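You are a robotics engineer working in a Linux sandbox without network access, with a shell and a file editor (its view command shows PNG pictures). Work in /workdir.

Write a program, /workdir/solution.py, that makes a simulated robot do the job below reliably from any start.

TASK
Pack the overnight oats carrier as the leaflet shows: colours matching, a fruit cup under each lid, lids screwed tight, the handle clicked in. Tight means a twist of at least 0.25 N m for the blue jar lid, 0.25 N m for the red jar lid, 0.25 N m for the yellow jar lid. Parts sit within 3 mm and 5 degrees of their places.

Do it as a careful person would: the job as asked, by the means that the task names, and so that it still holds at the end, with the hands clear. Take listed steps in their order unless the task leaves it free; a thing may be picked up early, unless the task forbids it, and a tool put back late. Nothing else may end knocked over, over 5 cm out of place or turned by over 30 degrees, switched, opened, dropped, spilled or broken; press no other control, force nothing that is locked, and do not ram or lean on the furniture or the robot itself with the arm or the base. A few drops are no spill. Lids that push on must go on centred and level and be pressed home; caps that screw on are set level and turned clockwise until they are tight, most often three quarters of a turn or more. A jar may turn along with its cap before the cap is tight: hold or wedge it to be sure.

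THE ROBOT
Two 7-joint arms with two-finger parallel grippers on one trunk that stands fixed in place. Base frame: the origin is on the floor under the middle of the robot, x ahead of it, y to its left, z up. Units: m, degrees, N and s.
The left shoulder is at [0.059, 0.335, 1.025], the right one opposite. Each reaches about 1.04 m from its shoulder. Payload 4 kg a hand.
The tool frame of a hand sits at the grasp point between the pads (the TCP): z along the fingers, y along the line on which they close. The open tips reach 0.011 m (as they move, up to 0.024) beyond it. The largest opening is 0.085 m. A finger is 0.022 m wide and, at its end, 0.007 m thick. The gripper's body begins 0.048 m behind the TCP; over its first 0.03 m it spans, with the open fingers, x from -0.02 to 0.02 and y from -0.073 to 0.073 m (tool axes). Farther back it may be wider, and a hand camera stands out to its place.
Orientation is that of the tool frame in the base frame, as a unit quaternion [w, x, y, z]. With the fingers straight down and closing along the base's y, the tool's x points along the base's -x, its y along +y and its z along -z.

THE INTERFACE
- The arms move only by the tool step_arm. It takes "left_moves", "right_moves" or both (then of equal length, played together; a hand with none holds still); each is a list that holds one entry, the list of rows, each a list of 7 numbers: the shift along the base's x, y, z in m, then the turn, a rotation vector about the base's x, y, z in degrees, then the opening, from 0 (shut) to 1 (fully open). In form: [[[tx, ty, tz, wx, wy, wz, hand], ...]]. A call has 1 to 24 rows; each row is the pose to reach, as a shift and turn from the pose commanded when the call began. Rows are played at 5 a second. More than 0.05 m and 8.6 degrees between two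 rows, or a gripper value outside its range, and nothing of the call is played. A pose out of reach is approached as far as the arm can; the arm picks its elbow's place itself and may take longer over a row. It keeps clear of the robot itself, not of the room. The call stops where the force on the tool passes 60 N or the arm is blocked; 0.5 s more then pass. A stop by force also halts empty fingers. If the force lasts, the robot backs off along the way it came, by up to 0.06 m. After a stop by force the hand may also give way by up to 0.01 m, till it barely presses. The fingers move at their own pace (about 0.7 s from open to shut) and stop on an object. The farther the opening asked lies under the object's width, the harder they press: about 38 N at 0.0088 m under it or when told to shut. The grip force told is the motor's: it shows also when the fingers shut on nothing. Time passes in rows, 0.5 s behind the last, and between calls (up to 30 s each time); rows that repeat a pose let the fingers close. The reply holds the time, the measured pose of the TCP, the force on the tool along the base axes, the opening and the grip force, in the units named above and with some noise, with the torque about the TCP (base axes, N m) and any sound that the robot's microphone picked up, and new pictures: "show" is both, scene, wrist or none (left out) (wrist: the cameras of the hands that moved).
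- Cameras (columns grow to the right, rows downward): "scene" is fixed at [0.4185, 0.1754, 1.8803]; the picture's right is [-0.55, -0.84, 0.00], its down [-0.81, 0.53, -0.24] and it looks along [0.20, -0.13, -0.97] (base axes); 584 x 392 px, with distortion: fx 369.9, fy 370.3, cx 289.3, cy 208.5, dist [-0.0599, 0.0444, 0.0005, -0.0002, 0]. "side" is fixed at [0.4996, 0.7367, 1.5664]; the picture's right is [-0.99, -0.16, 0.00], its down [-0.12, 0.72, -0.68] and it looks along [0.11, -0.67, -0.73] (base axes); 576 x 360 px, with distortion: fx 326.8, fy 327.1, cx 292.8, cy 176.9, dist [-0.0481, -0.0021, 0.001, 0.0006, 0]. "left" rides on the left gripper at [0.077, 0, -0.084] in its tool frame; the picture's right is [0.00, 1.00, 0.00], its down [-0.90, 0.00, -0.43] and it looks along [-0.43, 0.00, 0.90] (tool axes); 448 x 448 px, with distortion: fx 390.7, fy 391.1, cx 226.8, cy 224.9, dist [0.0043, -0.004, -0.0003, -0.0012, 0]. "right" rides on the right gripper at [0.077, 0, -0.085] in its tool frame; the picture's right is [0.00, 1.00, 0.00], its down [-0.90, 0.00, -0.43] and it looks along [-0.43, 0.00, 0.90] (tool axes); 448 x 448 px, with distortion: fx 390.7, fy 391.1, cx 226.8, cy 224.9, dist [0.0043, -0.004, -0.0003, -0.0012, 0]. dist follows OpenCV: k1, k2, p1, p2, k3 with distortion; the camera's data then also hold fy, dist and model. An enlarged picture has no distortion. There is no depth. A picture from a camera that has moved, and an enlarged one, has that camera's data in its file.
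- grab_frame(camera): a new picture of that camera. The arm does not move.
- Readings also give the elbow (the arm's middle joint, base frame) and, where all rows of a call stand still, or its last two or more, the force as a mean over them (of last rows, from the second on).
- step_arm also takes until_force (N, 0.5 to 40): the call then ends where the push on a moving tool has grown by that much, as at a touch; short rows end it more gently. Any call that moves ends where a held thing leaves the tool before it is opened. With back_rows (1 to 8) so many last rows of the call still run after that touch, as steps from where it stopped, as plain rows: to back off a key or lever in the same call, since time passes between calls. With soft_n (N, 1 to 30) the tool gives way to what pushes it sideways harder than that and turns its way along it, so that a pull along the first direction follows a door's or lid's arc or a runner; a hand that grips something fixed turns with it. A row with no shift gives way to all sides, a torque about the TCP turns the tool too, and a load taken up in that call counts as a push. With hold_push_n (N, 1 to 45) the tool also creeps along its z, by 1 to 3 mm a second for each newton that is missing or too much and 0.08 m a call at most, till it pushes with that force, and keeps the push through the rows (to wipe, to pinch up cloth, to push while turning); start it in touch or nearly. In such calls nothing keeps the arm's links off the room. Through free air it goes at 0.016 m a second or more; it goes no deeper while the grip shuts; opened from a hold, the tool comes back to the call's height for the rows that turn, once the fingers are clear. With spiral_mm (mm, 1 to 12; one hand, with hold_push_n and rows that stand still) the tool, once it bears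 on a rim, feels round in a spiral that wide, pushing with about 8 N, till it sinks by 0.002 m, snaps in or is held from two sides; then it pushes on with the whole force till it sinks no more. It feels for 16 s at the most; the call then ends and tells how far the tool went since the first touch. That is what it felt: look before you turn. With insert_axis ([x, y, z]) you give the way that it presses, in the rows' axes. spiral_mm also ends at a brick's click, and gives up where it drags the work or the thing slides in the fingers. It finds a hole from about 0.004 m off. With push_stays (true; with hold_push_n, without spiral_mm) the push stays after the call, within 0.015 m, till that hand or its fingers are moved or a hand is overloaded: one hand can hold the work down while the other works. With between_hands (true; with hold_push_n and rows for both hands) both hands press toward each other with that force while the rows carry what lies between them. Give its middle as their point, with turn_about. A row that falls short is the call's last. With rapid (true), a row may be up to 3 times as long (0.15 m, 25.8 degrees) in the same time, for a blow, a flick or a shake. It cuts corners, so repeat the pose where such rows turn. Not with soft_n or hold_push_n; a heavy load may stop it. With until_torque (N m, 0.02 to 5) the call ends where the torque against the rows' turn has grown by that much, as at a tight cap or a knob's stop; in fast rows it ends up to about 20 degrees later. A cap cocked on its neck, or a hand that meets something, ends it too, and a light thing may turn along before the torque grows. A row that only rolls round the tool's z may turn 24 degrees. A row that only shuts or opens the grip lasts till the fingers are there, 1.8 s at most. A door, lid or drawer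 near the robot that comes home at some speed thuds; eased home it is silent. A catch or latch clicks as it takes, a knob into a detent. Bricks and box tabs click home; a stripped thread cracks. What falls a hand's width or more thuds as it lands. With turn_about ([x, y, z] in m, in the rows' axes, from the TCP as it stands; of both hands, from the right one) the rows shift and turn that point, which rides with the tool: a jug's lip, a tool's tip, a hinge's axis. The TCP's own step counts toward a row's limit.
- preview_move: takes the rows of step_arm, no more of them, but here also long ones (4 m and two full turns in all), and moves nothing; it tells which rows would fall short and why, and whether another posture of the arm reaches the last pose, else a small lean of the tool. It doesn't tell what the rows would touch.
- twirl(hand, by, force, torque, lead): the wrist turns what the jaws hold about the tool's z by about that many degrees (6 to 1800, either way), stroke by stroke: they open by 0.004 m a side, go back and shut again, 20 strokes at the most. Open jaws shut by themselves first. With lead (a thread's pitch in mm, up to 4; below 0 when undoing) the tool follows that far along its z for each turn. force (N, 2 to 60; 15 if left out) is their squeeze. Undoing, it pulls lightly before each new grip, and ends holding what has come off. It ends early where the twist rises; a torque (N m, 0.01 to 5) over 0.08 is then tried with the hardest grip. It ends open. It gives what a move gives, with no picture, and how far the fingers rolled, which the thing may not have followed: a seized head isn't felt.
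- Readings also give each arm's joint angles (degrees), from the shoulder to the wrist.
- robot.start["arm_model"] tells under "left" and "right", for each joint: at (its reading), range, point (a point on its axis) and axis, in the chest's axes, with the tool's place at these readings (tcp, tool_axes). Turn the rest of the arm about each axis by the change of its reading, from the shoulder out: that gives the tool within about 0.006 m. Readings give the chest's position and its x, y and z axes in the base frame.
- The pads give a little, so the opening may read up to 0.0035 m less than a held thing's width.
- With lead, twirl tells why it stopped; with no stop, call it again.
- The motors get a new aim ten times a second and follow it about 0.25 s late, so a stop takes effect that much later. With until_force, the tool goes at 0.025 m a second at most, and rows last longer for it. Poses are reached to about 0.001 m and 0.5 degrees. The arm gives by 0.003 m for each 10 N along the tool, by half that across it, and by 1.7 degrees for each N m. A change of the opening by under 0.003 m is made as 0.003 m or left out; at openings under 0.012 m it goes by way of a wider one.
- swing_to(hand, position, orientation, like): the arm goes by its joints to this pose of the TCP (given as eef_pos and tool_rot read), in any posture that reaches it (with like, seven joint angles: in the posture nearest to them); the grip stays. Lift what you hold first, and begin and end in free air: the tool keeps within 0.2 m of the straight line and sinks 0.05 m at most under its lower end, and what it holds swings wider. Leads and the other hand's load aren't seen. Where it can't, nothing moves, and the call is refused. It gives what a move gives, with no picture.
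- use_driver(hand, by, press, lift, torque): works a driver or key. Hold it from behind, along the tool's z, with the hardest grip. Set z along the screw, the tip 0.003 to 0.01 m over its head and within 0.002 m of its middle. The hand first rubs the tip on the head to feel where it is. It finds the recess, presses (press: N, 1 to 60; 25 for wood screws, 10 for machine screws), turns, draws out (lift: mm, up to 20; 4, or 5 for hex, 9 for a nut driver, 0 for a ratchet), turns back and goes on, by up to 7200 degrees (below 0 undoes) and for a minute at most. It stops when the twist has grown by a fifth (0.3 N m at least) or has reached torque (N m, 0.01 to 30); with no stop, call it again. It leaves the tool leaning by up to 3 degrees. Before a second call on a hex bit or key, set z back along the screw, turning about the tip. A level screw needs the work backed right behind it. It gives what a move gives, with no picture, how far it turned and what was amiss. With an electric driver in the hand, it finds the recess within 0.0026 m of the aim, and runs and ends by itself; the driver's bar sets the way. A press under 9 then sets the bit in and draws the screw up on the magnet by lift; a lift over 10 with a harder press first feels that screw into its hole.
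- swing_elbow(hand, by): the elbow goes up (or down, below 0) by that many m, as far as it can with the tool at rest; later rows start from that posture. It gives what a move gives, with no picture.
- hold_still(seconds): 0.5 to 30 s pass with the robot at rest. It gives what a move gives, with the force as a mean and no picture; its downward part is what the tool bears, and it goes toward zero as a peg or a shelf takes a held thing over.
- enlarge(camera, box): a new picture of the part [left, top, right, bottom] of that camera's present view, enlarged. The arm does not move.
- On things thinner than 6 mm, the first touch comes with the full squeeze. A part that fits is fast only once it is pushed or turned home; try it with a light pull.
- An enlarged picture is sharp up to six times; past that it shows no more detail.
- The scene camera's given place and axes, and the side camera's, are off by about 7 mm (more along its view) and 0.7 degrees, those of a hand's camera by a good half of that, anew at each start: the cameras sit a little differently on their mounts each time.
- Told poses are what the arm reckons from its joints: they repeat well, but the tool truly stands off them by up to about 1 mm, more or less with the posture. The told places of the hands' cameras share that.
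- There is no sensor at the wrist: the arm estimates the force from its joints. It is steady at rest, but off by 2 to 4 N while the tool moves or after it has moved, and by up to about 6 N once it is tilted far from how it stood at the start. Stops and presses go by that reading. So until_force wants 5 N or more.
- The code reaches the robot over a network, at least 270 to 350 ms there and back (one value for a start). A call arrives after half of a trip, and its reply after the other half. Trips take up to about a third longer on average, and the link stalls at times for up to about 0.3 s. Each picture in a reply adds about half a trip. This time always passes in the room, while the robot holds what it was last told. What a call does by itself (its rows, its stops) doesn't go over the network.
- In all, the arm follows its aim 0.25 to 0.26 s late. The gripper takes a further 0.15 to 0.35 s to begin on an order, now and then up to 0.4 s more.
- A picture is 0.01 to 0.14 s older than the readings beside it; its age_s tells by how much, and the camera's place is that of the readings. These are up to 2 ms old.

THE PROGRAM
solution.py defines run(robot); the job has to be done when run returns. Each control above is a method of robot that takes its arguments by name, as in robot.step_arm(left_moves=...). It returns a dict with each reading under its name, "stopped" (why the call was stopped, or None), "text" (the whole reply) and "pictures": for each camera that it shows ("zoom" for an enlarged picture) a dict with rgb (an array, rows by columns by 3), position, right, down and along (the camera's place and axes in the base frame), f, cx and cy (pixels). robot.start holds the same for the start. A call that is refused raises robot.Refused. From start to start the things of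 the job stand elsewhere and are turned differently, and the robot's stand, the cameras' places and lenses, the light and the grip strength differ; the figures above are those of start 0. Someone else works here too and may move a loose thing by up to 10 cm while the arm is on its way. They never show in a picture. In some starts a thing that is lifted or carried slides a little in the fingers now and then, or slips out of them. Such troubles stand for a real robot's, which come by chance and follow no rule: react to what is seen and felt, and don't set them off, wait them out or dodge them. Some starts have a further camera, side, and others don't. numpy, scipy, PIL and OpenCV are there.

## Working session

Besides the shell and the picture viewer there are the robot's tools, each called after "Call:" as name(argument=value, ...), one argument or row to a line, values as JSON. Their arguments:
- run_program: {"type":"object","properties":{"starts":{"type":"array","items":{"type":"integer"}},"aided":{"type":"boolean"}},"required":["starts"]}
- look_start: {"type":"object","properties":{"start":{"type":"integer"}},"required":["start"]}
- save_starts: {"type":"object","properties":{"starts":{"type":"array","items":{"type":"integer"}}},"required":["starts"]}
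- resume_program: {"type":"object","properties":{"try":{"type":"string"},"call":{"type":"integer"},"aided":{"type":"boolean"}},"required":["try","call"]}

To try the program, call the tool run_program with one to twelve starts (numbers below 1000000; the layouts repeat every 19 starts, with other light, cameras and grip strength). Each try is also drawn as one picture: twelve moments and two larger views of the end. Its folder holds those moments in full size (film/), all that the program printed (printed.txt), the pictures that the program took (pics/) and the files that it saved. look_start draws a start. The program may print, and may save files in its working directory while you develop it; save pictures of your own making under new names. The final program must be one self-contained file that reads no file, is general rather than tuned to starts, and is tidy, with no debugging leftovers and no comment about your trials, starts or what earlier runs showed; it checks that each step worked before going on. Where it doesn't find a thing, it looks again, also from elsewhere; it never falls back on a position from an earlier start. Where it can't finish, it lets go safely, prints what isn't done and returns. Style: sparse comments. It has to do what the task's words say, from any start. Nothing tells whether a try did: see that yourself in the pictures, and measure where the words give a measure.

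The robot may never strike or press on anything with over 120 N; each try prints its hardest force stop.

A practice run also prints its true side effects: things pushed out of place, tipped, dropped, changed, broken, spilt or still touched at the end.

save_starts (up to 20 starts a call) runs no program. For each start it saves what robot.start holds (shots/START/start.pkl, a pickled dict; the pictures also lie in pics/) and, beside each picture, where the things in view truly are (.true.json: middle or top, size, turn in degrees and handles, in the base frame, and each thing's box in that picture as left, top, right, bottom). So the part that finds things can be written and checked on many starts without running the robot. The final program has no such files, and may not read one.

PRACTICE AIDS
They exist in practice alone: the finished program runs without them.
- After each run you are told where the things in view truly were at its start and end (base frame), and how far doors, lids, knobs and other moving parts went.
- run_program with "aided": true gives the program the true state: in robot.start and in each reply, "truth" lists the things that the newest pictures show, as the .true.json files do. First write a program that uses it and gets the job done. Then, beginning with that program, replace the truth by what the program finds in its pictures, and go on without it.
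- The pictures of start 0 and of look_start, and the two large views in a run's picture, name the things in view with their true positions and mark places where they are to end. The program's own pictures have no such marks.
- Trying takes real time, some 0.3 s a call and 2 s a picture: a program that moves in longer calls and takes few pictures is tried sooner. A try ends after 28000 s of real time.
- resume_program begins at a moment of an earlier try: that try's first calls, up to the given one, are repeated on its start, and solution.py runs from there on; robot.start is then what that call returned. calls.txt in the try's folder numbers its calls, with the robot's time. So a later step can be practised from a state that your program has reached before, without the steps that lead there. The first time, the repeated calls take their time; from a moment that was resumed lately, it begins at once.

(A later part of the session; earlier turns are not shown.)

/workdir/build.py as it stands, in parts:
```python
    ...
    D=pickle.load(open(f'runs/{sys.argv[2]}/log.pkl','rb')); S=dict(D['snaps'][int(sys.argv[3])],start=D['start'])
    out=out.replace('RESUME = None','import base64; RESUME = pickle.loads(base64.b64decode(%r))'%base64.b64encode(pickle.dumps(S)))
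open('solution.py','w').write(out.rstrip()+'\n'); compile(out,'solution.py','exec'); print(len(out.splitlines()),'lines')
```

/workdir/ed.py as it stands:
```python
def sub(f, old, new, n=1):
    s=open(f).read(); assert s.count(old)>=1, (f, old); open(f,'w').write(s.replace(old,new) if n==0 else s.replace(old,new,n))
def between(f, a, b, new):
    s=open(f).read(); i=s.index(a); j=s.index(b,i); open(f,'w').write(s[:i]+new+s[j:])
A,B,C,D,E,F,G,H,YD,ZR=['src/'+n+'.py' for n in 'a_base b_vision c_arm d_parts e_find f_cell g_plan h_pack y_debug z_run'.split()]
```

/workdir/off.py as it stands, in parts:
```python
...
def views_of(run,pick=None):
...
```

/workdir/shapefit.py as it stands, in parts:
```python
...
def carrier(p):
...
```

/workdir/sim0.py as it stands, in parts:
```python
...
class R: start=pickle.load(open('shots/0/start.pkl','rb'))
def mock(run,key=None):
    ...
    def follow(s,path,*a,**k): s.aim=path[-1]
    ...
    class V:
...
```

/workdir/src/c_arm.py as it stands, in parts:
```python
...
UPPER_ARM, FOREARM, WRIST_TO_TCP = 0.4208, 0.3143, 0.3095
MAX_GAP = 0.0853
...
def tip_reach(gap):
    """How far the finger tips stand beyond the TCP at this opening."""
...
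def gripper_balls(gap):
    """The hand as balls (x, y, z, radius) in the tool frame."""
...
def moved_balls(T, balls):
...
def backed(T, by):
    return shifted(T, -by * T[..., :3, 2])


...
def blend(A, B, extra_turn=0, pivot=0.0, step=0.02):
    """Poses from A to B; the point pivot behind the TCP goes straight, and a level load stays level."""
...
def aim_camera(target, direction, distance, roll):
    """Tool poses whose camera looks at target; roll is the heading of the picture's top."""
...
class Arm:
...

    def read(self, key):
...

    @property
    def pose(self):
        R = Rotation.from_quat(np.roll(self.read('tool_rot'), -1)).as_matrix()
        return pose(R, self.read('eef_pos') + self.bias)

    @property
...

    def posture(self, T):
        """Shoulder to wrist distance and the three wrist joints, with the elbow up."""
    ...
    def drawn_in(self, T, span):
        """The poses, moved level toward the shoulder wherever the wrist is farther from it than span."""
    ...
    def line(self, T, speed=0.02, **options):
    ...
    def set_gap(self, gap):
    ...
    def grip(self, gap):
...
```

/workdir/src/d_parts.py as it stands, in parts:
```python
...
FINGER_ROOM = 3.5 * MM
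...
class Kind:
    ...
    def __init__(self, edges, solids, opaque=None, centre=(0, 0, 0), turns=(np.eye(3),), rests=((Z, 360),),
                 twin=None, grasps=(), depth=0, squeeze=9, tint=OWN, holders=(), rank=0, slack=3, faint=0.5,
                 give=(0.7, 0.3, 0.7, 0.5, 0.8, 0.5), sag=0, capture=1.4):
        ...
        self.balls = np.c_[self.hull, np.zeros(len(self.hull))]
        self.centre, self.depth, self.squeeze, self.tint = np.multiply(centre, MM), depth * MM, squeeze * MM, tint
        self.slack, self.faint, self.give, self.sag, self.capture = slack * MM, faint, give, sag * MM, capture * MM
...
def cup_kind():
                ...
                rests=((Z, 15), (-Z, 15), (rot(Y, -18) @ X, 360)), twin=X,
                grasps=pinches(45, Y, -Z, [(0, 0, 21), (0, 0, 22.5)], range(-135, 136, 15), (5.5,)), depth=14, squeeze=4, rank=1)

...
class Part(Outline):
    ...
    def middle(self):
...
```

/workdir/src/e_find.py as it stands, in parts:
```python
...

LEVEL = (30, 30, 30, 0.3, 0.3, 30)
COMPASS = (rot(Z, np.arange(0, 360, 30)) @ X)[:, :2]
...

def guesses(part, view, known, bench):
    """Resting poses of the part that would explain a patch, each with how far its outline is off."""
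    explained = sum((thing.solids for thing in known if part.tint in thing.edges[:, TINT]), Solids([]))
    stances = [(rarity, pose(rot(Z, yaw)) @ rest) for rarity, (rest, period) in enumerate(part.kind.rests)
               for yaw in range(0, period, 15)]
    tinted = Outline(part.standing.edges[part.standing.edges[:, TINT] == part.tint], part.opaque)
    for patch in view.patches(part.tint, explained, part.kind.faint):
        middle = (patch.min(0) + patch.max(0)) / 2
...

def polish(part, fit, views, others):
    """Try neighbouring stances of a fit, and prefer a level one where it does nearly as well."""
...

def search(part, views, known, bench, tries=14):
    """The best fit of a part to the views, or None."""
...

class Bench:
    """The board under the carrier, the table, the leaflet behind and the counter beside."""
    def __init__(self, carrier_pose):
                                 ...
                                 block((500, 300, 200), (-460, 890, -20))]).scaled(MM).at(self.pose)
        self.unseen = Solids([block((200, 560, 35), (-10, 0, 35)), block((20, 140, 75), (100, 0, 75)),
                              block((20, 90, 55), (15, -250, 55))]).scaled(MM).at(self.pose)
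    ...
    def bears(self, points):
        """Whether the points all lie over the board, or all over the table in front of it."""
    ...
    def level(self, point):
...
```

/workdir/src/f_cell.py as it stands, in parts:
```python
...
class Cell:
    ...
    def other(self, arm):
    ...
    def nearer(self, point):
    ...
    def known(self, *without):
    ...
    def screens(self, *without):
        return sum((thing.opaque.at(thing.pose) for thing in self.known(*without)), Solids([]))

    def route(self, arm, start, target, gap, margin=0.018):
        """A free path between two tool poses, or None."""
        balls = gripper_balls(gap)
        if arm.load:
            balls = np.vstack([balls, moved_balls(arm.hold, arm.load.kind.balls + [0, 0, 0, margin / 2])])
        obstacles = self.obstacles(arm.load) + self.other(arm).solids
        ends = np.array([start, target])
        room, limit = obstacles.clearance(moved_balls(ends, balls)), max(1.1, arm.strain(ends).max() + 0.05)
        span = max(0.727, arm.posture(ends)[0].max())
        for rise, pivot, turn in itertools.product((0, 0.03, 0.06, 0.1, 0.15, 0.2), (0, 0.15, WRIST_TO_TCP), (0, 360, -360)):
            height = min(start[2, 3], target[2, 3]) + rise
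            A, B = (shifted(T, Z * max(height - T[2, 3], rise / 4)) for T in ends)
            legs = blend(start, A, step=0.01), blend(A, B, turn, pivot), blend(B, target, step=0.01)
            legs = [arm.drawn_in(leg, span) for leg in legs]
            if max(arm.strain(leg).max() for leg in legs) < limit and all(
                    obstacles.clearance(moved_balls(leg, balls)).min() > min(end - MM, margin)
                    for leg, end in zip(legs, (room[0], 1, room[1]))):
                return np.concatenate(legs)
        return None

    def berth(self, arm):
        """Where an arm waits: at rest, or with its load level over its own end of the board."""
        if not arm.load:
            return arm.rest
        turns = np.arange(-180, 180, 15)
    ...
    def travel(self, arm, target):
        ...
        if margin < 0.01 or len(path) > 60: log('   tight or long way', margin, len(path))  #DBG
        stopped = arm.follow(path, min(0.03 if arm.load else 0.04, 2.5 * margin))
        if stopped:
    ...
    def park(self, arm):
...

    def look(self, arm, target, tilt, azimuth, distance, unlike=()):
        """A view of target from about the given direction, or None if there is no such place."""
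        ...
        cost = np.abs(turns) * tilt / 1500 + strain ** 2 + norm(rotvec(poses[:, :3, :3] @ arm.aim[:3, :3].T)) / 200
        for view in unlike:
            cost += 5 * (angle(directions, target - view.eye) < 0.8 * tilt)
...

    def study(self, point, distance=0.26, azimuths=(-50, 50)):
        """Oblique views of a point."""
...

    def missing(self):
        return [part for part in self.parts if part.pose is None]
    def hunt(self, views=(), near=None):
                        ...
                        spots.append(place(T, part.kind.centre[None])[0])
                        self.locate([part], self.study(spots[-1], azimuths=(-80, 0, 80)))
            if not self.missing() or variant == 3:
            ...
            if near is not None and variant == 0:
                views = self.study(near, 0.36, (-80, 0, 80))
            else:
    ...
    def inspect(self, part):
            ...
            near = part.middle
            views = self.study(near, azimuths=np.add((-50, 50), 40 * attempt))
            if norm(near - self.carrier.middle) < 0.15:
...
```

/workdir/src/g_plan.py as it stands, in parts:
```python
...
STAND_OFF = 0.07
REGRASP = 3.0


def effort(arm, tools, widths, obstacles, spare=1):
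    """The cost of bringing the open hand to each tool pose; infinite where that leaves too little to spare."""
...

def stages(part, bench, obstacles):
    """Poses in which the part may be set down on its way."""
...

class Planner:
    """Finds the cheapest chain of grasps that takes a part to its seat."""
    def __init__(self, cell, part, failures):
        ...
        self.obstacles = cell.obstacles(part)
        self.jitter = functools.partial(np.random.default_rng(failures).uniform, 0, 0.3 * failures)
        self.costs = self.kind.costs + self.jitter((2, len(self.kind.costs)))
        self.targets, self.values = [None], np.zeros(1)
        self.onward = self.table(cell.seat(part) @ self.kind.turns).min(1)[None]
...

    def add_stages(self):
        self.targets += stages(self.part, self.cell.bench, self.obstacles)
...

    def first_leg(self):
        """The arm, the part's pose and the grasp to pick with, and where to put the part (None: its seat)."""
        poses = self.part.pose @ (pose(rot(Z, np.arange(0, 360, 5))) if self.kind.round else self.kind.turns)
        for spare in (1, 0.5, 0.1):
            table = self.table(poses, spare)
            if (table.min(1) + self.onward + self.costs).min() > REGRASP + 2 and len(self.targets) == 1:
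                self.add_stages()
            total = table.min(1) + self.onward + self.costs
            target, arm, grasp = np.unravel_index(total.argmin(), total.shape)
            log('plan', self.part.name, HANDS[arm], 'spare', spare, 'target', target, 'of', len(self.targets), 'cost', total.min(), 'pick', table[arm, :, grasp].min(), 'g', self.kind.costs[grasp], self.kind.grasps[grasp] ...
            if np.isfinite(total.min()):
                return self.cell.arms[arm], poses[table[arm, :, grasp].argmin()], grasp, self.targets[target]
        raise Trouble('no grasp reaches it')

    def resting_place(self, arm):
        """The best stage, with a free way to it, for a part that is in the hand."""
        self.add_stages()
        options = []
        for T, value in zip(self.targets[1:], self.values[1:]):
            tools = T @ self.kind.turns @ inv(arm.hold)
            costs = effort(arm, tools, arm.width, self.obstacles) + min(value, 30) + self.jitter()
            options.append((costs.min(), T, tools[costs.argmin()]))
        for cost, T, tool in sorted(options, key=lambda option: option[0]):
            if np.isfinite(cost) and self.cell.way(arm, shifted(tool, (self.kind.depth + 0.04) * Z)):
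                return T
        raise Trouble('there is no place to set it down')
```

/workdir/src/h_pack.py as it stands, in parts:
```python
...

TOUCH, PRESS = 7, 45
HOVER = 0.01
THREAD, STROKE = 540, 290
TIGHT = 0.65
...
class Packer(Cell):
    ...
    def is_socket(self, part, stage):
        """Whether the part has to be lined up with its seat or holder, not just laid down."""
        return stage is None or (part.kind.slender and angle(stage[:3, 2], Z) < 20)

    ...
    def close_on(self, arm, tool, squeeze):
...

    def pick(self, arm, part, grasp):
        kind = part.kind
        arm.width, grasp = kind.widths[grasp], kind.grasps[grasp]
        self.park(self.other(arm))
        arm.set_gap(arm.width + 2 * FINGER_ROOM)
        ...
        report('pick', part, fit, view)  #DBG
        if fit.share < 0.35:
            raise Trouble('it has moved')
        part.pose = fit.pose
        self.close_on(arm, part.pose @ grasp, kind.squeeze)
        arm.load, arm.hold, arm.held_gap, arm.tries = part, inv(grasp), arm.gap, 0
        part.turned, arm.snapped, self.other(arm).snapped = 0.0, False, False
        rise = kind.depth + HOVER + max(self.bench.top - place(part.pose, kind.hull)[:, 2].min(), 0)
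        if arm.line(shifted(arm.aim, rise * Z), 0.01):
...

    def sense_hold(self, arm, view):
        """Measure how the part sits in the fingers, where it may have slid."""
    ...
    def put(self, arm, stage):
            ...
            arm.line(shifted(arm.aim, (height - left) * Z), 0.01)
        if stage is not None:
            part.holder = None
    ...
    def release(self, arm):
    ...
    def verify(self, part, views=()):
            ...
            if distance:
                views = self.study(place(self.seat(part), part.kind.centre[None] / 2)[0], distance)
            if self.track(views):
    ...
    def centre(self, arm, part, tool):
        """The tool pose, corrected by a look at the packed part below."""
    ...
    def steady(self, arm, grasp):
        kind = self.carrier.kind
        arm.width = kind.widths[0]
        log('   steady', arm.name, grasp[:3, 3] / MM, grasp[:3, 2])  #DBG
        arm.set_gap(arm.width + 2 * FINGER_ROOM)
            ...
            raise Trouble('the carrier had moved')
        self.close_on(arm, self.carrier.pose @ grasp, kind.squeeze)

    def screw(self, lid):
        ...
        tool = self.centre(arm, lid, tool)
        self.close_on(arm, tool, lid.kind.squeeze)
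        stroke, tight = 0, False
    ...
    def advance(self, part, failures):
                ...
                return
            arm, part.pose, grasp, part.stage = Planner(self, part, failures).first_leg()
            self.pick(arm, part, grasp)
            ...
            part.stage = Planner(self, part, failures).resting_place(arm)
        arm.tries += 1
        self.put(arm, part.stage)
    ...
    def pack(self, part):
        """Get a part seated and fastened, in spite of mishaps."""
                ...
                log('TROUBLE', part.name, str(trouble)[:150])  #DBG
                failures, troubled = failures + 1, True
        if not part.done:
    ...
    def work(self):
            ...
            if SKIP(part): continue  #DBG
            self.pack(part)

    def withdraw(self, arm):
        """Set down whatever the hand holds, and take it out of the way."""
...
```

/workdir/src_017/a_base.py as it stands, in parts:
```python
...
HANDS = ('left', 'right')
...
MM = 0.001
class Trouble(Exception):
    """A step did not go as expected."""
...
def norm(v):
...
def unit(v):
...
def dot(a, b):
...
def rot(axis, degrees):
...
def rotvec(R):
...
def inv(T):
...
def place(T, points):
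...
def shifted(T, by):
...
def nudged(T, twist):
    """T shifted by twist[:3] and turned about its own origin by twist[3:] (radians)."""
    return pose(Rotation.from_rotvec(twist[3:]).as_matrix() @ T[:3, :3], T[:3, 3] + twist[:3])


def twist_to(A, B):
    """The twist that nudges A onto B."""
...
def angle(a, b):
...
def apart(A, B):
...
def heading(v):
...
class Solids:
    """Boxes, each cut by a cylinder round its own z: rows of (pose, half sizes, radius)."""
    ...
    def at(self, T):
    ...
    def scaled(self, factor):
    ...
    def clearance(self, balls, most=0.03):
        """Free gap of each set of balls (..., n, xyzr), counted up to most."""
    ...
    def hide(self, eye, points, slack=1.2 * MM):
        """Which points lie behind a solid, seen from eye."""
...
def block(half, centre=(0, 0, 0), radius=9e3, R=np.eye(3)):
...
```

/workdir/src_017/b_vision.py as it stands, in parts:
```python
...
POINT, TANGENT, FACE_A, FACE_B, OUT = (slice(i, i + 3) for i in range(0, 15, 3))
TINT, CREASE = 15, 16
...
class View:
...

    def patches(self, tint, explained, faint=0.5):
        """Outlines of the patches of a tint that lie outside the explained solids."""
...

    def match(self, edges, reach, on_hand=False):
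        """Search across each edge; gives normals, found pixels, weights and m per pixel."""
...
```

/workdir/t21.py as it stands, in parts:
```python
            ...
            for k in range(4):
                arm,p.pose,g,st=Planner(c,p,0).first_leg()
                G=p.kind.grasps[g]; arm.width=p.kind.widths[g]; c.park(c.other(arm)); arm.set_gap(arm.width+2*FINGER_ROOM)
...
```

```bash
cd /workdir && cp -r src src_018 && cat > e4.py <<'EOF'
from ed import *
# ---- vision
between(B,"    def patches(self","    def match(self",'''    def stain(self, part, explained):
        """The pixels that have a part's tint and lie outside the explained solids."""
        mask = (self.tints[part.tint] > part.kind.faint).astype(np.uint8) & self.clear
        for corners in explained.corners(2 * MM):
            pixels, depth = self.project(corners)
            if depth.min() > 0.02:
                cv2.fillConvexPoly(mask, cv2.convexHull(pixels.astype(np.int32)), 0)
        return cv2.morphologyEx(mask, cv2.MORPH_OPEN, np.ones((2, 2), np.uint8))

    def patches(self, tint, explained, faint=0.5):
        contours = cv2.findContours(self.stain(tint, explained, faint), cv2.RETR_EXTERNAL, cv2.CHAIN_APPROX_SIMPLE)[0]
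        return [contour[:, 0] - 0.5 for contour in contours if cv2.contourArea(contour) > 160 * faint]

''')
sub(B,'''    def stain(self, part, explained):
        """The pixels that have a part's tint and lie outside the explained solids."""
        mask = (self.tints[part.tint] > part.kind.faint)''','''    def stain(self, tint, explained, faint):
        """The pixels that have a tint and lie outside the explained solids."""
        mask = (self.tints[tint] > faint)''')
sub(A,'''def twist_to(A, B):''','''def random_turns(rng, count):
    return Rotation.from_quat(rng.normal(size=(count, 4))).as_matrix()


def twist_to(A, B):''')
sub(A,'''    return pose(Rotation.from_rotvec(twist[3:]).as_matrix() @ T[:3, :3], T[:3, 3] + twist[:3])''',
'''    return pose(Rotation.from_rotvec(twist[..., 3:]).as_matrix() @ T[..., :3, :3], T[..., :3, 3] + twist[..., :3])''')
sub(E,'''def guesses(part, view, known, bench):''','''def alike(part, known):
    return sum((thing.solids for thing in known if part.tint in thing.edges[:, TINT]), Solids([]))


def sight_screens(things):
    return sum((thing.opaque.at(thing.pose) for thing in things), Solids([]))


def guesses(part, view, known, bench):''')
sub(E,'''    explained = sum((thing.solids for thing in known if part.tint in thing.edges[:, TINT]), Solids([]))
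''','')
sub(E,"view.patches(part.tint, explained, part.kind.faint)","view.patches(part.tint, alike(part, known), part.kind.faint)")
sub(E,'''def polish(''','''def tumbled_guesses(part, views, known, bench):
    """Poses at any tilt and height, bred from random ones so that the part covers its tint in all views."""
    rng, faint = np.random.default_rng(0), part.kind.faint
    maps = [view.stain(part.tint, alike(part, known), faint) - 1.0 * (view.tints[part.tint] < faint) for view in views]

    def votes(points, normals, screens):
        for view, values in zip(views, maps):
            seen = np.flatnonzero(view.shows(points) & (dot(normals, view.eye - points) > 0))
            seen = seen[~screens.hide(view.eye, points[seen])]
            column, row = view.project(points[seen])[0].round().astype(int).T
            yield np.bincount(seen, values[row, column], len(points))
    cloud = place(bench.pose, rng.uniform((-200, -560, -15), (180, 560, 130), (500000, 3)) * MM)
    cloud = cloud[sum(vote > 0 for vote in votes(cloud, Z, Solids([]))) > 1]
    screens, taken = sight_screens(known), sum((thing.solids for thing in known), bench.furniture)
    if len(cloud):
        cloud = cloud[sum(votes(cloud, Z, screens)) > 1]
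    if not len(cloud):
        return []
    marks = rng.permutation(part.edges[part.edges[:, TINT] == part.tint])[:40]
    normals, marks = marks[:, FACE_A], marks[:, POINT] - 1.5 * MM * unit(marks[:, OUT]) - part.kind.centre

    def score(poses):
        points = place(poses, marks)
        cover = sum(votes(points.reshape(-1, 3), (normals @ poses[:, :3, :3].swapaxes(1, 2)).reshape(-1, 3), screens))
        return cover.reshape(len(poses), -1).sum(1) + taken.clearance(np.pad(points, ((0, 0), (0, 0), (0, 1))), 0) / MM
    R = random_turns(rng, 1500)
    poses = pose(R, rng.choice(cloud, len(R)) - (R @ rng.choice(marks, len(R))[..., None])[..., 0])
    for count, shift in ((120, 6), (80, 5), (50, 4), (40, 3), (30, 2), (30, 1.5), (30, 1)):
        poses = poses[np.argsort(-score(poses))[:count]]
        twists = rng.normal(size=(count, 12, 6)) * np.repeat((shift * MM, shift / 20), 3) * (np.arange(12) > 0)[:, None]
        brood = nudged(np.repeat(poses, 12, axis=0), twists.reshape(-1, 6))
        poses = brood[12 * np.arange(count) + score(brood).reshape(count, 12).argmax(1)]
    return [(0, T @ pose(p=-part.kind.centre)) for T in poses[np.argsort(-score(poses))]]


def polish(''')
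between(E,"def search(","class Bench",'''def search(part, views, known, bench):
    """The best fit of a part to the views, or None."""
    others, taken = sight_screens(known), sum((thing.solids for thing in known), Solids([]))

    def plausible(fit):
        lowest = place(fit.pose, part.kind.hull)[:, 2].min()
        free = taken.clearance(moved_balls(fit.pose, np.r_[part.kind.centre, 0][None])) > 0
        return fit.share > 0.5 and fit.witnesses >= 2 and free and -0.008 < lowest - bench.table < 0.13
    found = []
    for guesser, crowd in ((ranked_guesses, 5), (tumbled_guesses, 14)):
        fits, tried = [], []
        for misfit, T in guesser(part, views, known, bench):
            if len(tried) == 14 or misfit > 10 * MM or (len(tried) > crowd / 2 and any(fit.share > SURE for fit in fits)):
                break
            shift, turn = np.array([apart(T, U) for U in tried]).reshape(-1, 2).T
            if np.any((shift < 0.008) & (turn < 20)) or np.sum(shift < 0.04) > crowd:
                continue
            tried.append(T)
            T = fit_outline(part.standing, T, views, others, COARSE[:3], (15, 15, 8, 12, 12, 15)).pose
            fits.append(fit_outline(part.standing, T, views, others, NEAR))
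        fits = sorted((fit for fit in fits if fit.share > 0.3), key=lambda fit: -fit.merit)
        found += filter(plausible, (polish(part, fit, views, others) for fit in fits[:1 if fits and fits[0].share > SURE else 3]))
        if len(views) > 4 or any(fit.share > SURE for fit in found):
            break
    return max(found, key=lambda fit: fit.merit, default=None)


''')
sub(E,"LEVEL = (","SURE = 0.72\nLEVEL = (")
sub(F,"        return sum((thing.opaque.at(thing.pose) for thing in self.known(*without)), Solids([]))","        return sight_screens(self.known(*without))")
# ---- routing
between(F,"    def route(self","    def berth(self",'''    def route(self, arm, start, target, gap, margin=0.018):
        """A free path between two tool poses, or None; it leaves and arrives vertically where it can."""
        balls, obstacles = arm.balls(gap, margin / 2), self.obstacles(arm.load) + self.other(arm).solids
        ends = np.array([start, target])
        room, limit = obstacles.clearance(moved_balls(ends, balls)), max(1.1, arm.strain(ends).max() + 0.05)
        span = max(0.727, arm.posture(ends)[0].max())

        def leg(poses, end=1.0):
            poses = arm.drawn_in(poses, span)
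            easy = arm.strain(poses).max() < limit
            return poses if easy and obstacles.clearance(moved_balls(poses, balls)).min() > min(end - MM, margin) else None
        heights = ends[:, 2, 3] - ends[:, 2, 3].min()
        exits = [np.outer(np.maximum(rise - heights, rise / 4), Z) for rise in (0, 0.03, 0.06, 0.1, 0.15, 0.2)]
        exits += sorted(np.random.default_rng(0).uniform((-0.1, -0.1, 0), (0.1, 0.1, 0.15), (200, 2, 3)), key=np.linalg.norm)
        for A, B in shifted(ends, np.array(exits)):
            out, into = leg(blend(start, A, step=0.01), room[0]), leg(blend(B, target, step=0.01), room[1])
            if out is not None and into is not None:
                for pivot, turn in itertools.product((0, 0.15, WRIST_TO_TCP), (0, 360, -360)):
                    across = leg(blend(A, B, turn, pivot))
                    if across is not None:
                        return np.concatenate([out, across, into])
        return None

''')
sub(C,'''    @property
    def solids(self):
        hand =''','''    def balls(self, gap, padding=0.0):
        """The hand with its load."""
        load = [moved_balls(self.hold, self.load.kind.balls + [0, 0, 0, padding])] if self.load else []
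        return np.vstack([gripper_balls(gap), *load])

    @property
    def solids(self):
        hand =''')
between(F,"    def look(self","        for view in unlike:",'''    def look(self, arm, target, tilt, azimuth, distance, unlike=(), part=None):
        """A view of target from about the given direction, with a clear sight of part; None if there is no such place."""
        grid = np.meshgrid((tilt, tilt / 2)[:2 if part else 1], np.arange(-180, 180, 20), np.arange(-180, 180, 15), indexing='ij')
        tilts, turns, rolls = (values.ravel() for values in grid)
        directions = rot(Z, azimuth + turns) @ rot(Y, -tilts) @ -Z
        poses = aim_camera(target, directions, distance, rolls)
        strain = arm.strain(poses)
        cost = np.abs(turns) * tilt / 1500 + strain ** 2 + norm(rotvec(poses[:, :3, :3] @ arm.aim[:3, :3].T)) / 200
        if part:
            screens, marks = self.screens(part), place(part.pose, part.edges[::7, POINT])
            hidden = [screens.hide(eye, marks).mean() for eye in target - distance * directions[rolls == 0]]
            cost += 4 * np.repeat(hidden, len(rolls) // len(hidden)) + (tilt - tilts) / 15
''')
between(F,"    def study(self","    def missing(self",'''    def study(self, point, distance=0.26, azimuths=(-50, 50), tilt=35, part=None):
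        """Oblique views of a point."""
        views = []
        for arm in self.nearer(point):
            if len(views) < 2 and not arm.load:
                self.park(self.other(arm))
                for azimuth in azimuths:
                    view = self.look(arm, point, tilt, heading(point - arm.shoulder) + azimuth, distance, views, part)
                    views += [view] if view else []
        return views

''')
sub(F,"self.study(spots[-1], azimuths=(-80, 0, 80))","self.study(spots[-1], 0.28, (-100, 0, 100), 35 - 12 * (variant % 2))")
sub(F,"self.study(near, 0.36, (-80, 0, 80))","self.study(near, 0.36, (-100, 0, 100), 25)")
sub(F,"self.study(near, azimuths=np.add((-50, 50), 40 * attempt))","self.study(near, azimuths=np.add((-50, 50), 40 * attempt), part=part)")
sub(H,"part.kind.centre[None] / 2)[0], distance)","part.kind.centre[None] / 2)[0], distance, part=part)")
# ---- planner
between(G,"def stages(","class Planner",'''def free_spots(part, bench, things):
    """A few clear places on the board or before it: near the part, and where both arms reach."""
    grid = [(x, y) for x in (-70, 0, 60) for y in range(-380, 381, 20)] + [(-160, y) for y in range(-300, 301, 20)]
    spots = np.array([bench.spot(x, y) for x, y in grid])
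    spots = spots[things.clearance(np.c_[spots + 0.02 * Z, np.zeros(len(spots))][:, None], 0.1) > 0.058]
    chosen = []
    for aim in (part.middle, bench.spot(-160, 0), bench.spot(-70, 200), bench.spot(-70, -200), bench.spot(0, 290)):
        chosen += [spot for spot in sorted(spots, key=lambda spot: norm(spot - aim))
                   if all(norm(spot - other) > 0.05 for other in chosen)][:1]
    return chosen


def stages(part, stances, bench, obstacles):
    """Poses in which the part may be set down, given its stances and the turns after which they repeat."""
    kind, things = part.kind, Solids(obstacles.rows[2:])
    for spot, (stance, period) in itertools.product(free_spots(part, bench, things), stances):
        for yaw in range(0, period, 45):
            T = pose(rot(Z, yaw) @ stance[:3, :3])
            T[:2, 3] = spot[:2] - place(T, kind.centre[None])[0, :2]
            T[2, 3] = bench.level(spot) - place(T, kind.hull)[:, 2].min()
            if bench.bears(place(T, kind.hull)) and things.clearance(moved_balls(T, kind.balls)) > 0.012:
                yield T


def random_grasps(kind, rng, count=9000):
    """Grasps across any of a kind's solids: tool poses, widths, and costs that grow away from its middle."""
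    rows = rng.integers(len(kind.solids.rows), size=count)
    frames, half, axes = kind.solids.frames[rows], kind.solids.half[rows], np.eye(3)[rng.integers(3, size=count)]
    widths, radial = 2 * dot(half, axes), (kind.solids.radius[rows] <= half[:, 0]) & (axes[:, 2] == 0)
    points = rng.uniform(-0.75, 0.75, (count, 3)) * half * np.where(radial[:, None], Z, 1 - axes)
    closing = (rot(Z, rng.uniform(0, 360, count) * radial) @ axes[..., None])[..., 0] * rng.choice((1, -1), (count, 1))
    along = unit(np.cross(closing, rng.normal(size=(count, 3))))
    beyond = 4 * MM - np.array([tip_reach(width) for width in np.minimum(widths, MAX_GAP)])
    grasps = frames @ pose(np.stack([np.cross(closing, along), closing, along], -1), points + along * beyond[:, None])
    costs = norm((frames @ pose(p=points))[:, :3, 3] - kind.centre) / 0.03
    return (values[widths < MAX_GAP - 3 * FINGER_ROOM] for values in (grasps, widths, costs))


''')
between(G,"        self.jitter = ","        self.targets, self.values",'''        self.rng = np.random.default_rng(failures)
        self.jitter = functools.partial(self.rng.uniform, 0, 0.3 * failures)
        self.costs = self.kind.costs + self.jitter((2, len(self.kind.costs)))
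''')
between(G,"    def add_stages","    def first_leg",'''    def risk(self, T):
        """The price of a stage near the table's edge."""
        return 1.5 * (self.cell.bench.level(place(T, self.kind.centre[None])[0]) < self.cell.bench.top)

    def add_stages(self):
        if self.part.holder is not None:
            self.targets += list(self.part.holder @ pose(rot(Z, np.arange(0, 360, 45 if self.kind.twin is not None else 360))))
        self.targets += stages(self.part, self.kind.rests[self.kind.slender:], self.cell.bench, self.obstacles)
        tables = np.array([self.onward[0]] + [self.table(T @ self.kind.turns).min(1) for T in self.targets[1:]])
        prices = REGRASP + np.array([self.risk(T) for T in self.targets[1:]])
        self.values = np.r_[0, np.full(len(prices), np.inf)]
        for _ in range(4):
            self.onward = tables + self.values[:, None, None]
            self.values[1:] = prices + (tables[1:] + self.onward.min(0) + self.costs).min((1, 2))

''')
s=open(G).read(); i=s.index('    def first_leg'); open(G,'w').write(s[:i]+'''    def first_leg(self):
        """The arm, tool pose and width to pick with, and where to put the part: a stage, its SEAT or ANYWHERE."""
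        poses = self.part.pose @ (pose(rot(Z, np.arange(0, 360, 5))) if self.kind.round else self.kind.turns)
        for spare in (1, 0.5, 0.1):
            table = self.table(poses, spare)
            if (table.min(1) + self.onward + self.costs).min() > REGRASP + 2 and len(self.targets) == 1:
                self.add_stages()
            total = table.min(1) + self.onward + self.costs
            target, arm, grasp = np.unravel_index(total.argmin(), total.shape)
            log('plan', self.part.name, HANDS[arm], 'spare', spare, 'target', target, 'of', len(self.targets), 'cost', total.min(), 'pick', table[arm, :, grasp].min(), 'g', self.kind.costs[grasp], self.kind.grasps[grasp][:3, 3] / MM, angle(self.kind.grasps[grasp][:3, 2], -Z))  #DBG
            if np.isfinite(total.min()):
                self.part.pose = poses[table[arm, :, grasp].argmin()]
                return self.cell.arms[arm], self.kind.grasps[grasp], self.kind.widths[grasp], self.targets[target]
            rescue = self.rescue(spare) if spare < 1 else None
            if rescue:
                return rescue
        raise Trouble('no grasp reaches it')

    def rescue(self, spare):
        """Any grasp at all, for a part that has fallen where the usual ones do not reach."""
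        grasps, widths, costs = random_grasps(self.kind, self.rng)
        for width in np.unique(widths):
            balls = moved_balls(grasps[widths == width], gripper_balls(width + 2 * FINGER_ROOM))
            costs[widths == width] += np.where(self.kind.solids.clearance(balls, 3 * MM) > 2 * MM, 0, np.inf)
        table = costs + [effort(arm, self.part.pose @ grasps, widths, self.obstacles, spare) for arm in self.cell.arms]
        arm, grasp = np.unravel_index(table.argmin(), table.shape)
        log('rescue', self.part.name, HANDS[arm], spare, np.isfinite(table).sum(), table.min(), widths[grasp] / MM, grasps[grasp][:3, 3] / MM, grasps[grasp][:3, 2])  #DBG
        return (self.cell.arms[arm], grasps[grasp], widths[grasp], ANYWHERE) if np.isfinite(table.min()) else None

    def resting_place(self, arm):
        """The best stage, with a free way to it, for a part that is in the hand; at worst it is left to tip over."""
        self.add_stages()
        stances = [(pose(rot(rot(Z, 45 * k) @ X, 25 * (k > 0))) @ arm.aim @ arm.hold, 360) for k in range(9)]
        options = list(zip(self.targets[1:], np.minimum(self.values[1:], 20)))
        options += [(T, 20 + self.risk(T) + (place(T, self.kind.centre[None])[0, 2] - self.cell.bench.table) / 0.01)
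                    for T in stages(self.part, stances, self.cell.bench, self.obstacles)]
        tools = np.array([T for T, _ in options]).reshape(-1, 1, 4, 4) @ self.kind.turns @ inv(arm.hold)
        costs = effort(arm, tools, arm.width, self.obstacles, 0.5)
        totals = costs.min(1) + [value for _, value in options] + self.jitter(len(options))
        for i in np.argsort(totals)[:min(12, np.isfinite(totals).sum())]:
            if self.cell.way(arm, shifted(tools[i, costs[i].argmin()], (self.kind.depth + 0.04) * Z)):
                log('resting place', totals[i], options[i][0][:3, 3] / MM, angle(options[i][0][:3, 2], Z))  #DBG
                return options[i][0]
        raise Trouble('there is no place to set it down')


''')
sub(G,"The arm, tool pose and width to pick with","The arm, grasp and width to pick with")
sub(G,"REGRASP = 3.0\n","REGRASP = 3.0\nSEAT, ANYWHERE = None, 'anywhere'\n")
sub(G,"self.targets, self.values = [None]","self.targets, self.values = [SEAT]")
s=open(H).read(); s=s.replace('stage is None','stage is SEAT').replace('stage is not None','stage is not SEAT'); open(H,'w').write(s)
# ---- packing
sub(H,'''    def pick(self, arm, part, grasp):
        kind = part.kind
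        arm.width, grasp = kind.widths[grasp], kind.grasps[grasp]
''','''    def pick(self, arm, part, grasp, width):
        arm.width = width
''')
sub(H,"if fit.share < 0.35:\n            raise Trouble('it has moved')\n        part.pose = fit.pose\n        self.close_on(arm, part.pose @ grasp, kind.squeeze)",
      "if fit.share < 0.35 and fit.due > 10:\n            raise Trouble('it has moved')\n        part.pose = fit.pose\n        self.close_on(arm, part.pose @ grasp, FIRM if part.kind.slender else GENTLE)")
between(H,"        rise = kind.depth + HOVER","    def sense_hold",'''        self.lift(arm, part)

    def lift(self, arm, part):
        """Raise a part: straight if it stands, else slanting where that has more room or leaves the table's edge."""
        low = max(self.bench.top - place(part.pose, part.kind.hull)[:, 2].min(), 0)
        slants = np.vstack([0 * X] + [slant * rot(Z, np.arange(0, 360, 45)) @ X for slant in (0.5, 1)])
        slants = slants[:1] if abs(part.pose[2, 2]) > 0.98 and low < 0.01 else slants
        ways = (slants + Z) * (part.kind.depth + HOVER + low)
        paths = shifted(arm.aim, ways[:, None] * np.linspace(0.25, 1, 4)[:, None])
        room = self.obstacles(part).clearance(moved_balls(paths, arm.balls(arm.gap)), 6 * MM).mean(1)
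        brink = np.maximum(self.bench.spot(-100, 0)[0] - (part.middle + ways)[:, 0], 0)
        best = np.argmin(0.4 * norm(slants) - room / MM + brink / 0.03 + np.maximum(arm.strain(paths[:, -1]) - 1, 0) * 20)
        if best: log('   slant', slants[best], room[[0, best]] / MM)  #DBG
        if arm.line(paths[best, -1], 0.005, until_force=20):
            self.release(arm)
            raise Trouble('it could not be lifted')

''')
sub(H,"TOUCH, PRESS = 7, 45\n","TOUCH, PRESS = 7, 45\nGENTLE, FIRM = 4 * MM, 9 * MM\n")
sub(H,"self.close_on(arm, self.carrier.pose @ grasp, kind.squeeze)","self.close_on(arm, self.carrier.pose @ grasp, FIRM)")
sub(H,"lid.kind.squeeze","FIRM",0)
sub(H,'''        kind = self.carrier.kind
        arm.width = kind.widths[0]
''','''        arm.width = self.carrier.kind.widths[0]
''')
sub(D,"depth=0, squeeze=9, ","depth=0, ")
sub(D,"self.centre, self.depth, self.squeeze, self.tint = np.multiply(centre, MM), depth * MM, squeeze * MM, tint","self.centre, self.depth, self.tint = np.multiply(centre, MM), depth * MM, tint")
sub(D,"depth=14, squeeze=4, ","depth=14, ")
between(H,"            arm, part.pose, grasp, part.stage = Planner","        arm.tries += 1",'''            arm, grasp, width, part.stage = Planner(self, part, failures).first_leg()
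            self.pick(arm, part, grasp, width)
        if arm.tries > 1 or part.stage is ANYWHERE:
            part.stage = Planner(self, part, failures).resting_place(arm)
''')
sub(H,"failures, troubled = failures + 1, True","failures, troubled = failures + (3 if part.pose is None else 1), True")
# ---- induced drops (practice only)
sub(F,"        stopped = arm.follow(path, min(","        induce(self, arm, path)  #DBG\n        stopped = arm.follow(path, min(")
sub(H,"            self.pack(part)\n","            if DROP: stress(self, part); continue  #DBG\n            self.pack(part)\n")
sub(YD,"RESUME = None\n","RESUME = None\nDROP = None\n")
open(YD,'a').write('''def induce(c, arm, path):
    if not (DROP and arm.load and DROP(arm.load)) or arm.load.name in DBG.setdefault('dropped', []): return
    DBG['dropped'].append(arm.load.name)
    way = np.r_[0, np.cumsum(norm(np.diff(path[:, :3, 3], axis=0)))]
    u = np.random.default_rng(int(c.carrier.pose[0, 3] * 1e8) + DBG['n']).uniform(.25, .97)
    arm.follow(path[:max(2, np.searchsorted(way, u * way[-1]))], .03)
    arm.grip(arm.gap + 7 * MM); arm.load.pose = arm.pose @ arm.hold
    log('INDUCED', arm.load.name, round(u, 2), arm.load.middle / MM)
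    raise Trouble('induced: the held thing left the tool')
def stress(c, part):
    if part.base and not part.base.packed: return
    n = DBG['n']
    try: c.pack(part); log('OUTCOME', part.name, 'ok', DBG['n'] - n)
    except Trouble as e:
        log('OUTCOME', part.name, 'FAILED', DBG['n'] - n)
        for a in c.arms: c.withdraw(a)
        if part.pose is None: c.parts = [p for p in c.parts if p is not part]


''')
EOF
python3 e4.py && python3 build.py && cat > t22.py <<'EOF'
"tumbled search on logged views: t22.py run name snapcall i,j,k"
exec(open('sim0.py').read())
import off,time
run,name=sys.argv[1:3]
c=mock(run,int(sys.argv[3])); part=[p for p in c.parts if p.name==name][0]
ims=[]
for grp in sys.argv[4:]:
    idx=[int(i) for i in grp.split(',')]; V=[v for v in off.views_of(run,idx)[0] if v]
    for t in V[-1].log['truth'] or []: DBG['truth'][t['name']]=t
    part.pose=None; t=time.time(); fit=search(part,V,c.known(),c.bench); print(grp,'t',round(time.time()-t,1),end=' '); report('s',part,fit)
EOF
python3 t22.py 018_start45 "red spoon" 388 126,127,128 129,130,131 132,133,134 213,214; python3 t21.py 018_start{39,55} 2>&1 | tail -3
```

```text
1897 lines
126,127,128 t 4.9 [388 0s 6] s red spoon NOT FOUND
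129,130,131 t 4.9 [388 0s 11] s red spoon NOT FOUND
132,133,134 t 5.1 [388 0s 16] s red spoon  share 0.73 n 82 w 3 [688.3  -6.7 785.9] tilt 58.7 yaw -9.7 err [ 0.3 -0.7  1.9] 63
213,214 t 2.5 [388 0s 18] s red spoon NOT FOUND
    G=p.kind.grasps[g]; arm.width=p.kind.widths[g]; c.park(c.other(arm)); arm.set_gap(arm.width+2*FINGER_ROOM)
      ~~~~~~~~~~~~~^^^
IndexError: only integers, slices (`:`), ellipsis (`...`), numpy.newaxis (`None`) and integer or boolean arrays are valid indices
```

```bash
cd /workdir && cat > t23.py <<'EOF'
exec(open('sim0.py').read())
import off,time
c=mock('018_start45',388); part=[p for p in c.parts if p.name=='red spoon'][0]
V=[v for v in off.views_of('018_start45',[126,127,128,132,133,134])[0] if v]
for t in V[-1].log['truth'] or []: DBG['truth'][t['name']]=t
part.pose=None; good=search(part,V[3:],c.known(),c.bench)
f=fit_outline(part.standing,good.pose,V[:3],c.screens(),NEAR); report('true',part,f)
for _,T in tumbled_guesses(part,V[:3],c.known(),c.bench)[:8]:
    T = fit_outline(part.standing, T, V[:3], c.screens(), COARSE[:3], (15, 15, 8, 12, 12, 15)).pose
    report('g',part,fit_outline(part.standing,T,V[:3],c.screens(),NEAR))
part.pose=good.pose
for p in c.parts[:-3]: p.packed=True
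t=time.time(); arm,G,w,st=Planner(c,part,1).first_leg(); print(st,time.time()-t, (part.pose@G)[:3,2])
arm.aim=part.pose@G; arm.width=w; arm.set_gap(w); arm.load,arm.hold=part,inv(G); c.lift(arm,part); part.pose=arm.aim@arm.hold
t=time.time(); T=Planner(c,part,1).resting_place(arm); print(time.time()-t)
# pack of start 55
c=mock('018_start55',357); part=[p for p in c.parts if p.name=='left ice pack'][0]
D=pickle.load(open('runs/018_start55/log.pkl','rb')); part.pose=[f[2] for f in D['log'][109]['fits'] if f[0]=='inspect'][0]
t=time.time(); arm,G,w,st=Planner(c,part,1).first_leg(); print(st,time.time()-t, (part.pose@G)[:3,2])
arm.aim=part.pose@G; arm.width=w; arm.set_gap(w); arm.load,arm.hold=part,inv(G); c.lift(arm,part); part.pose=arm.aim@arm.hold
t=time.time(); T=Planner(c,part,1).resting_place(arm); print(time.time()-t)
EOF
python3 t23.py; sed -i 's/arm,p.pose,g,st=Planner/arm,G,wd,st=Planner/; s/G=p.kind.grasps\[g\]; arm.width=p.kind.widths\[g\]/arm.width=wd/' t21.py;  python3 t21.py 018_start{39,41,47,55} | sed 's/np.float64//g'
```

```text
[388 0s 6] true red spoon  share 0.69 n 84 w 2 [689.3  -4.7 785.3] tilt 60.9 yaw -5.1 err [1.3 1.3 1.3] 63
[388 0s 10] g red spoon  share 0.21 n 23 w 0 [852.2  70.4 780.8] tilt 148.7 yaw -172.1 err [164.2  76.4  -3.2] 63
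[388 0s 10] g red spoon  share 0.27 n 35 w 0 [867.   67.3 750.1] tilt 34.9 yaw -172.2 err [179.   73.3 -33.9] 63
[388 0s 10] g red spoon  share 0.18 n 18 w 0 [871.2  82.6 762. ] tilt 49.5 yaw -145.2 err [183.2  88.6 -22. ] 63
[388 0s 10] g red spoon  share 0.37 n 42 w 1 [853.9  75.4 778.8] tilt 48.5 yaw 119.4 err [165.9  81.4  -5.2] 63
[388 0s 10] g red spoon  share 0.06 n 7 w 0 [838.1  44.4 797.7] tilt 44.1 yaw -11.4 err [150.1  50.4  13.7] 63
[388 0s 10] g red spoon  share 0.29 n 29 w 1 [844.3  62.9 789. ] tilt 55.3 yaw 170.4 err [156.3  68.9   5. ] 63
[388 0s 10] g red spoon  share 0.30 n 31 w 1 [830.9  76.7 791.5] tilt 130.4 yaw 46.1 err [142.9  82.7   7.5] 63
[388 0s 10] g red spoon  share 0.32 n 36 w 0 [836.9  70.4 797.8] tilt 145.7 yaw 2.5 err [148.9  76.4  13.8] 63
[388 0s 11] plan red spoon left spare 1 target 0 of 61 cost inf pick inf g 0.0 [ 0.   12.12 95.  ] 60.0
[388 0s 11] plan red spoon left spare 0.5 target 0 of 61 cost inf pick inf g 0.0 [ 0.   12.12 95.  ] 60.0
[388 0s 11] rescue red spoon right 0.5 8 1.61 12.0 [  6.31 -18.58  55.02] [-0.32  0.93 -0.19]
anywhere 1.0424180030822754 [ 0.25  0.38 -0.89]
[388 0s 11]    slant [ 0.35 -0.35  0.  ] [5.12 6.  ]
[388 0s 12] resting place 23.35 [ 661.53 -114.55  759.55] 83.18
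0.7205016613006592
[357 0s 13] plan left ice pack left spare 1 target 50 of 55 cost 11.4 pick 0.79 g 0.53 [ 0.  13.7  7.6] 75.0
[[-0.71 -0.    0.71  0.7 ]
 [ 0.71 -0.    0.71  0.28]
 [ 0.    1.    0.    0.76]
 [ 0.    0.    0.    1.  ]] 0.9031894207000732 [ 0.13  0.03 -0.99]
[357 0s 13]    slant [-0.35  0.35  0.  ] [2.5  5.43]
[357 0s 14] resting place 9.87 [700.25 280.24 763.04] 90.0
1.1054372787475586
018_start39 5 [('red jar', 'stage'), ('yellow jar', 'stage'), ('left ice pack', 'put', 0.018, (2.1)), ('yellow spoon', 'put', 0.018, (2.3)), ('handle', 'put', 0.018, (2.2))]
018_start41 5 [('left ice pack', 'put', 0.018, (2.9)), ('left ice pack', 'stage'), ('left ice pack', 'put', 0.018, (2.0)), ('right ice pack', 'stage'), ('yellow spoon', 'put', 0.018, (2.3)), ('handle', 'put', 0.018, (2.2))]
018_start47 4 [('blue jar', 'stage'), ('yellow jar', 'put', 0.018, (2.0)), ('yellow spoon', 'put', 0.018, (2.3)), ('handle', 'put', 0.018, (2.2))]
018_start55 4 [('blue jar', 'stage'), ('yellow spoon', 'put', 0.018, (2.3)), ('handle', 'put', 0.018, (2.2))]
```

```bash
cd /workdir && cat > e5.py <<'EOF'
from ed import *
sub(E,'''    maps = [view.stain(part.tint, alike(part, known), faint) - 1.0 * (view.tints[part.tint] < faint) for view in views]
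''','''    explained = alike(part, known) + bench.leaflet
    maps = [view.stain(part.tint, explained, faint) - 1.0 * (view.tints[part.tint] < faint) for view in views]
''')
sub(E,'''        self.unseen = Solids(''','''        self.leaflet = Solids([block((1, 260, 75), (187, 0, 55), R=rot(Y, 20))]).scaled(MM).at(self.pose)
        self.unseen = Solids(''')
between(G,"def random_grasps","class Planner",'''def random_grasps(part, rng, count=60000):
    """Grasps from above across any of a part's solids: tool poses, widths, and costs that grow away from its middle."""
    solids = part.kind.solids
    rows = rng.integers(len(solids.rows), size=count)
    frames, half, axes = solids.frames[rows], solids.half[rows], np.eye(3)[rng.integers(3, size=count)]
    widths, radial = 2 * dot(half, axes), (solids.radius[rows] <= half[:, 0]) & (axes[:, 2] == 0)
    points = rng.uniform(-0.75, 0.75, (count, 3)) * half * np.where(radial[:, None], Z, 1 - axes)
    closing = (rot(Z, rng.uniform(0, 360, count) * radial) @ axes[..., None])[..., 0] * rng.choice((1, -1), (count, 1))
    along = unit(np.cross(closing, rng.normal(size=(count, 3))))
    grasps = frames @ pose(np.stack([np.cross(closing, along), closing, along], -1), points)
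    costs = norm(grasps[:, :3, 3] - part.kind.centre) / 0.03
    keep = (widths < MAX_GAP - 3 * FINGER_ROOM) & (angle((part.pose @ grasps)[:, :3, 2], -Z) < 70)
    for width in np.unique(widths[keep]):
        some = keep & (widths == width)
        grasps[some] = backed(grasps[some], tip_reach(width) - 4 * MM)
        keep[some] = solids.clearance(moved_balls(grasps[some], gripper_balls(width + 2 * FINGER_ROOM)), 3 * MM) > 2 * MM
    return grasps[keep], widths[keep], costs[keep]


''')
between(G,"        grasps, widths, costs = random_grasps","        table = costs + [effort","        grasps, widths, costs = random_grasps(self.part, self.rng)\n")
sub(A,'''    return shifted(T, -by * T[..., :3, 2])''','''    return shifted(T, -by * T[..., :3, 2])''') if 0 else None
EOF
python3 e5.py && python3 build.py && python3 t23.py | cut -c1-150 | grep -v "^ *\[\[\|^ \[" | head -16; python3 t22.py 018_start45 "red spoon" 388 126,127,128 129,130,131 132,133,134; sed -i 's/^DROP = None/DROP = lambda part: True/' src/y_debug.py; python3 build.py
```

```text
1901 lines
[388 0s 5] true red spoon  share 0.69 n 84 w 2 [689.3  -4.7 785.3] tilt 60.9 yaw -5.1 err [1.3 1.3 1.3] 63
[388 0s 9] g red spoon  share 0.70 n 97 w 2 [688.5  -4.7 784.2] tilt 63.7 yaw 175.3 err [0.5 1.3 0.2] 63
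[388 0s 9] g red spoon  share 0.79 n 99 w 3 [687.9  -1.8 786.6] tilt 60.5 yaw -177.3 err [-0.1  4.2  2.6] 63
[388 0s 10] g red spoon  share 0.37 n 31 w 1 [677.   -7.8 775.3] tilt 106.7 yaw -152.8 err [-11.   -1.8  -8.7] 63
[388 0s 10] g red spoon  share 0.51 n 62 w 2 [694.2 -29.8 770.7] tilt 119.4 yaw 53.4 err [  6.2 -23.8 -13.3] 63
[388 0s 10] g red spoon  share 0.33 n 16 w 1 [664.   -6.6 764.8] tilt 81.6 yaw -147.3 err [-24.   -0.6 -19.2] 63
[388 0s 10] g red spoon  share 0.71 n 98 w 2 [688.5  -4.8 784.2] tilt 63.7 yaw 175.4 err [0.5 1.2 0.2] 63
[388 0s 10] g red spoon  share 0.51 n 62 w 2 [693.1 -24.3 773.8] tilt 119.1 yaw 49.7 err [  5.1 -18.3 -10.2] 63
[388 0s 10] g red spoon  share 0.71 n 98 w 2 [688.5  -4.8 784.2] tilt 63.7 yaw 175.3 err [0.5 1.2 0.2] 63
[388 0s 10] plan red spoon left spare 1 target 0 of 61 cost inf pick inf g 0.0 [ 0.   12.12 95.  ] 60.0
[388 0s 10] plan red spoon left spare 0.5 target 0 of 61 cost inf pick inf g 0.0 [ 0.   12.12 95.  ] 60.0
[388 0s 11] rescue red spoon right 0.5 78 0.68 12.0 [ 11.84 -15.38  60.23] [-0.59  0.77 -0.24]
anywhere 1.8105206489562988 [-0.05  0.29 -0.95]
[388 0s 11]    slant [ 0.35 -0.35  0.  ] [5.12 6.  ]
[388 0s 12] resting place 23.01 [ 675.92 -130.41  759.55] 83.18
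0.6865897178649902
126,127,128 t 4.5 [388 0s 5] s red spoon  share 0.73 n 97 w 3 [689.1  -2.9 786.4] tilt 60.0 yaw 2.2 err [1.1 3.1 2.4] 63
129,130,131 t 0.6 [388 0s 6] s red spoon NOT FOUND
132,133,134 t 4.8 [388 0s 10] s red spoon  share 0.73 n 82 w 3 [688.3  -6.7 785.9] tilt 58.7 yaw -9.7 err [ 0.3 -0.7  1.9] 63
1901 lines
```

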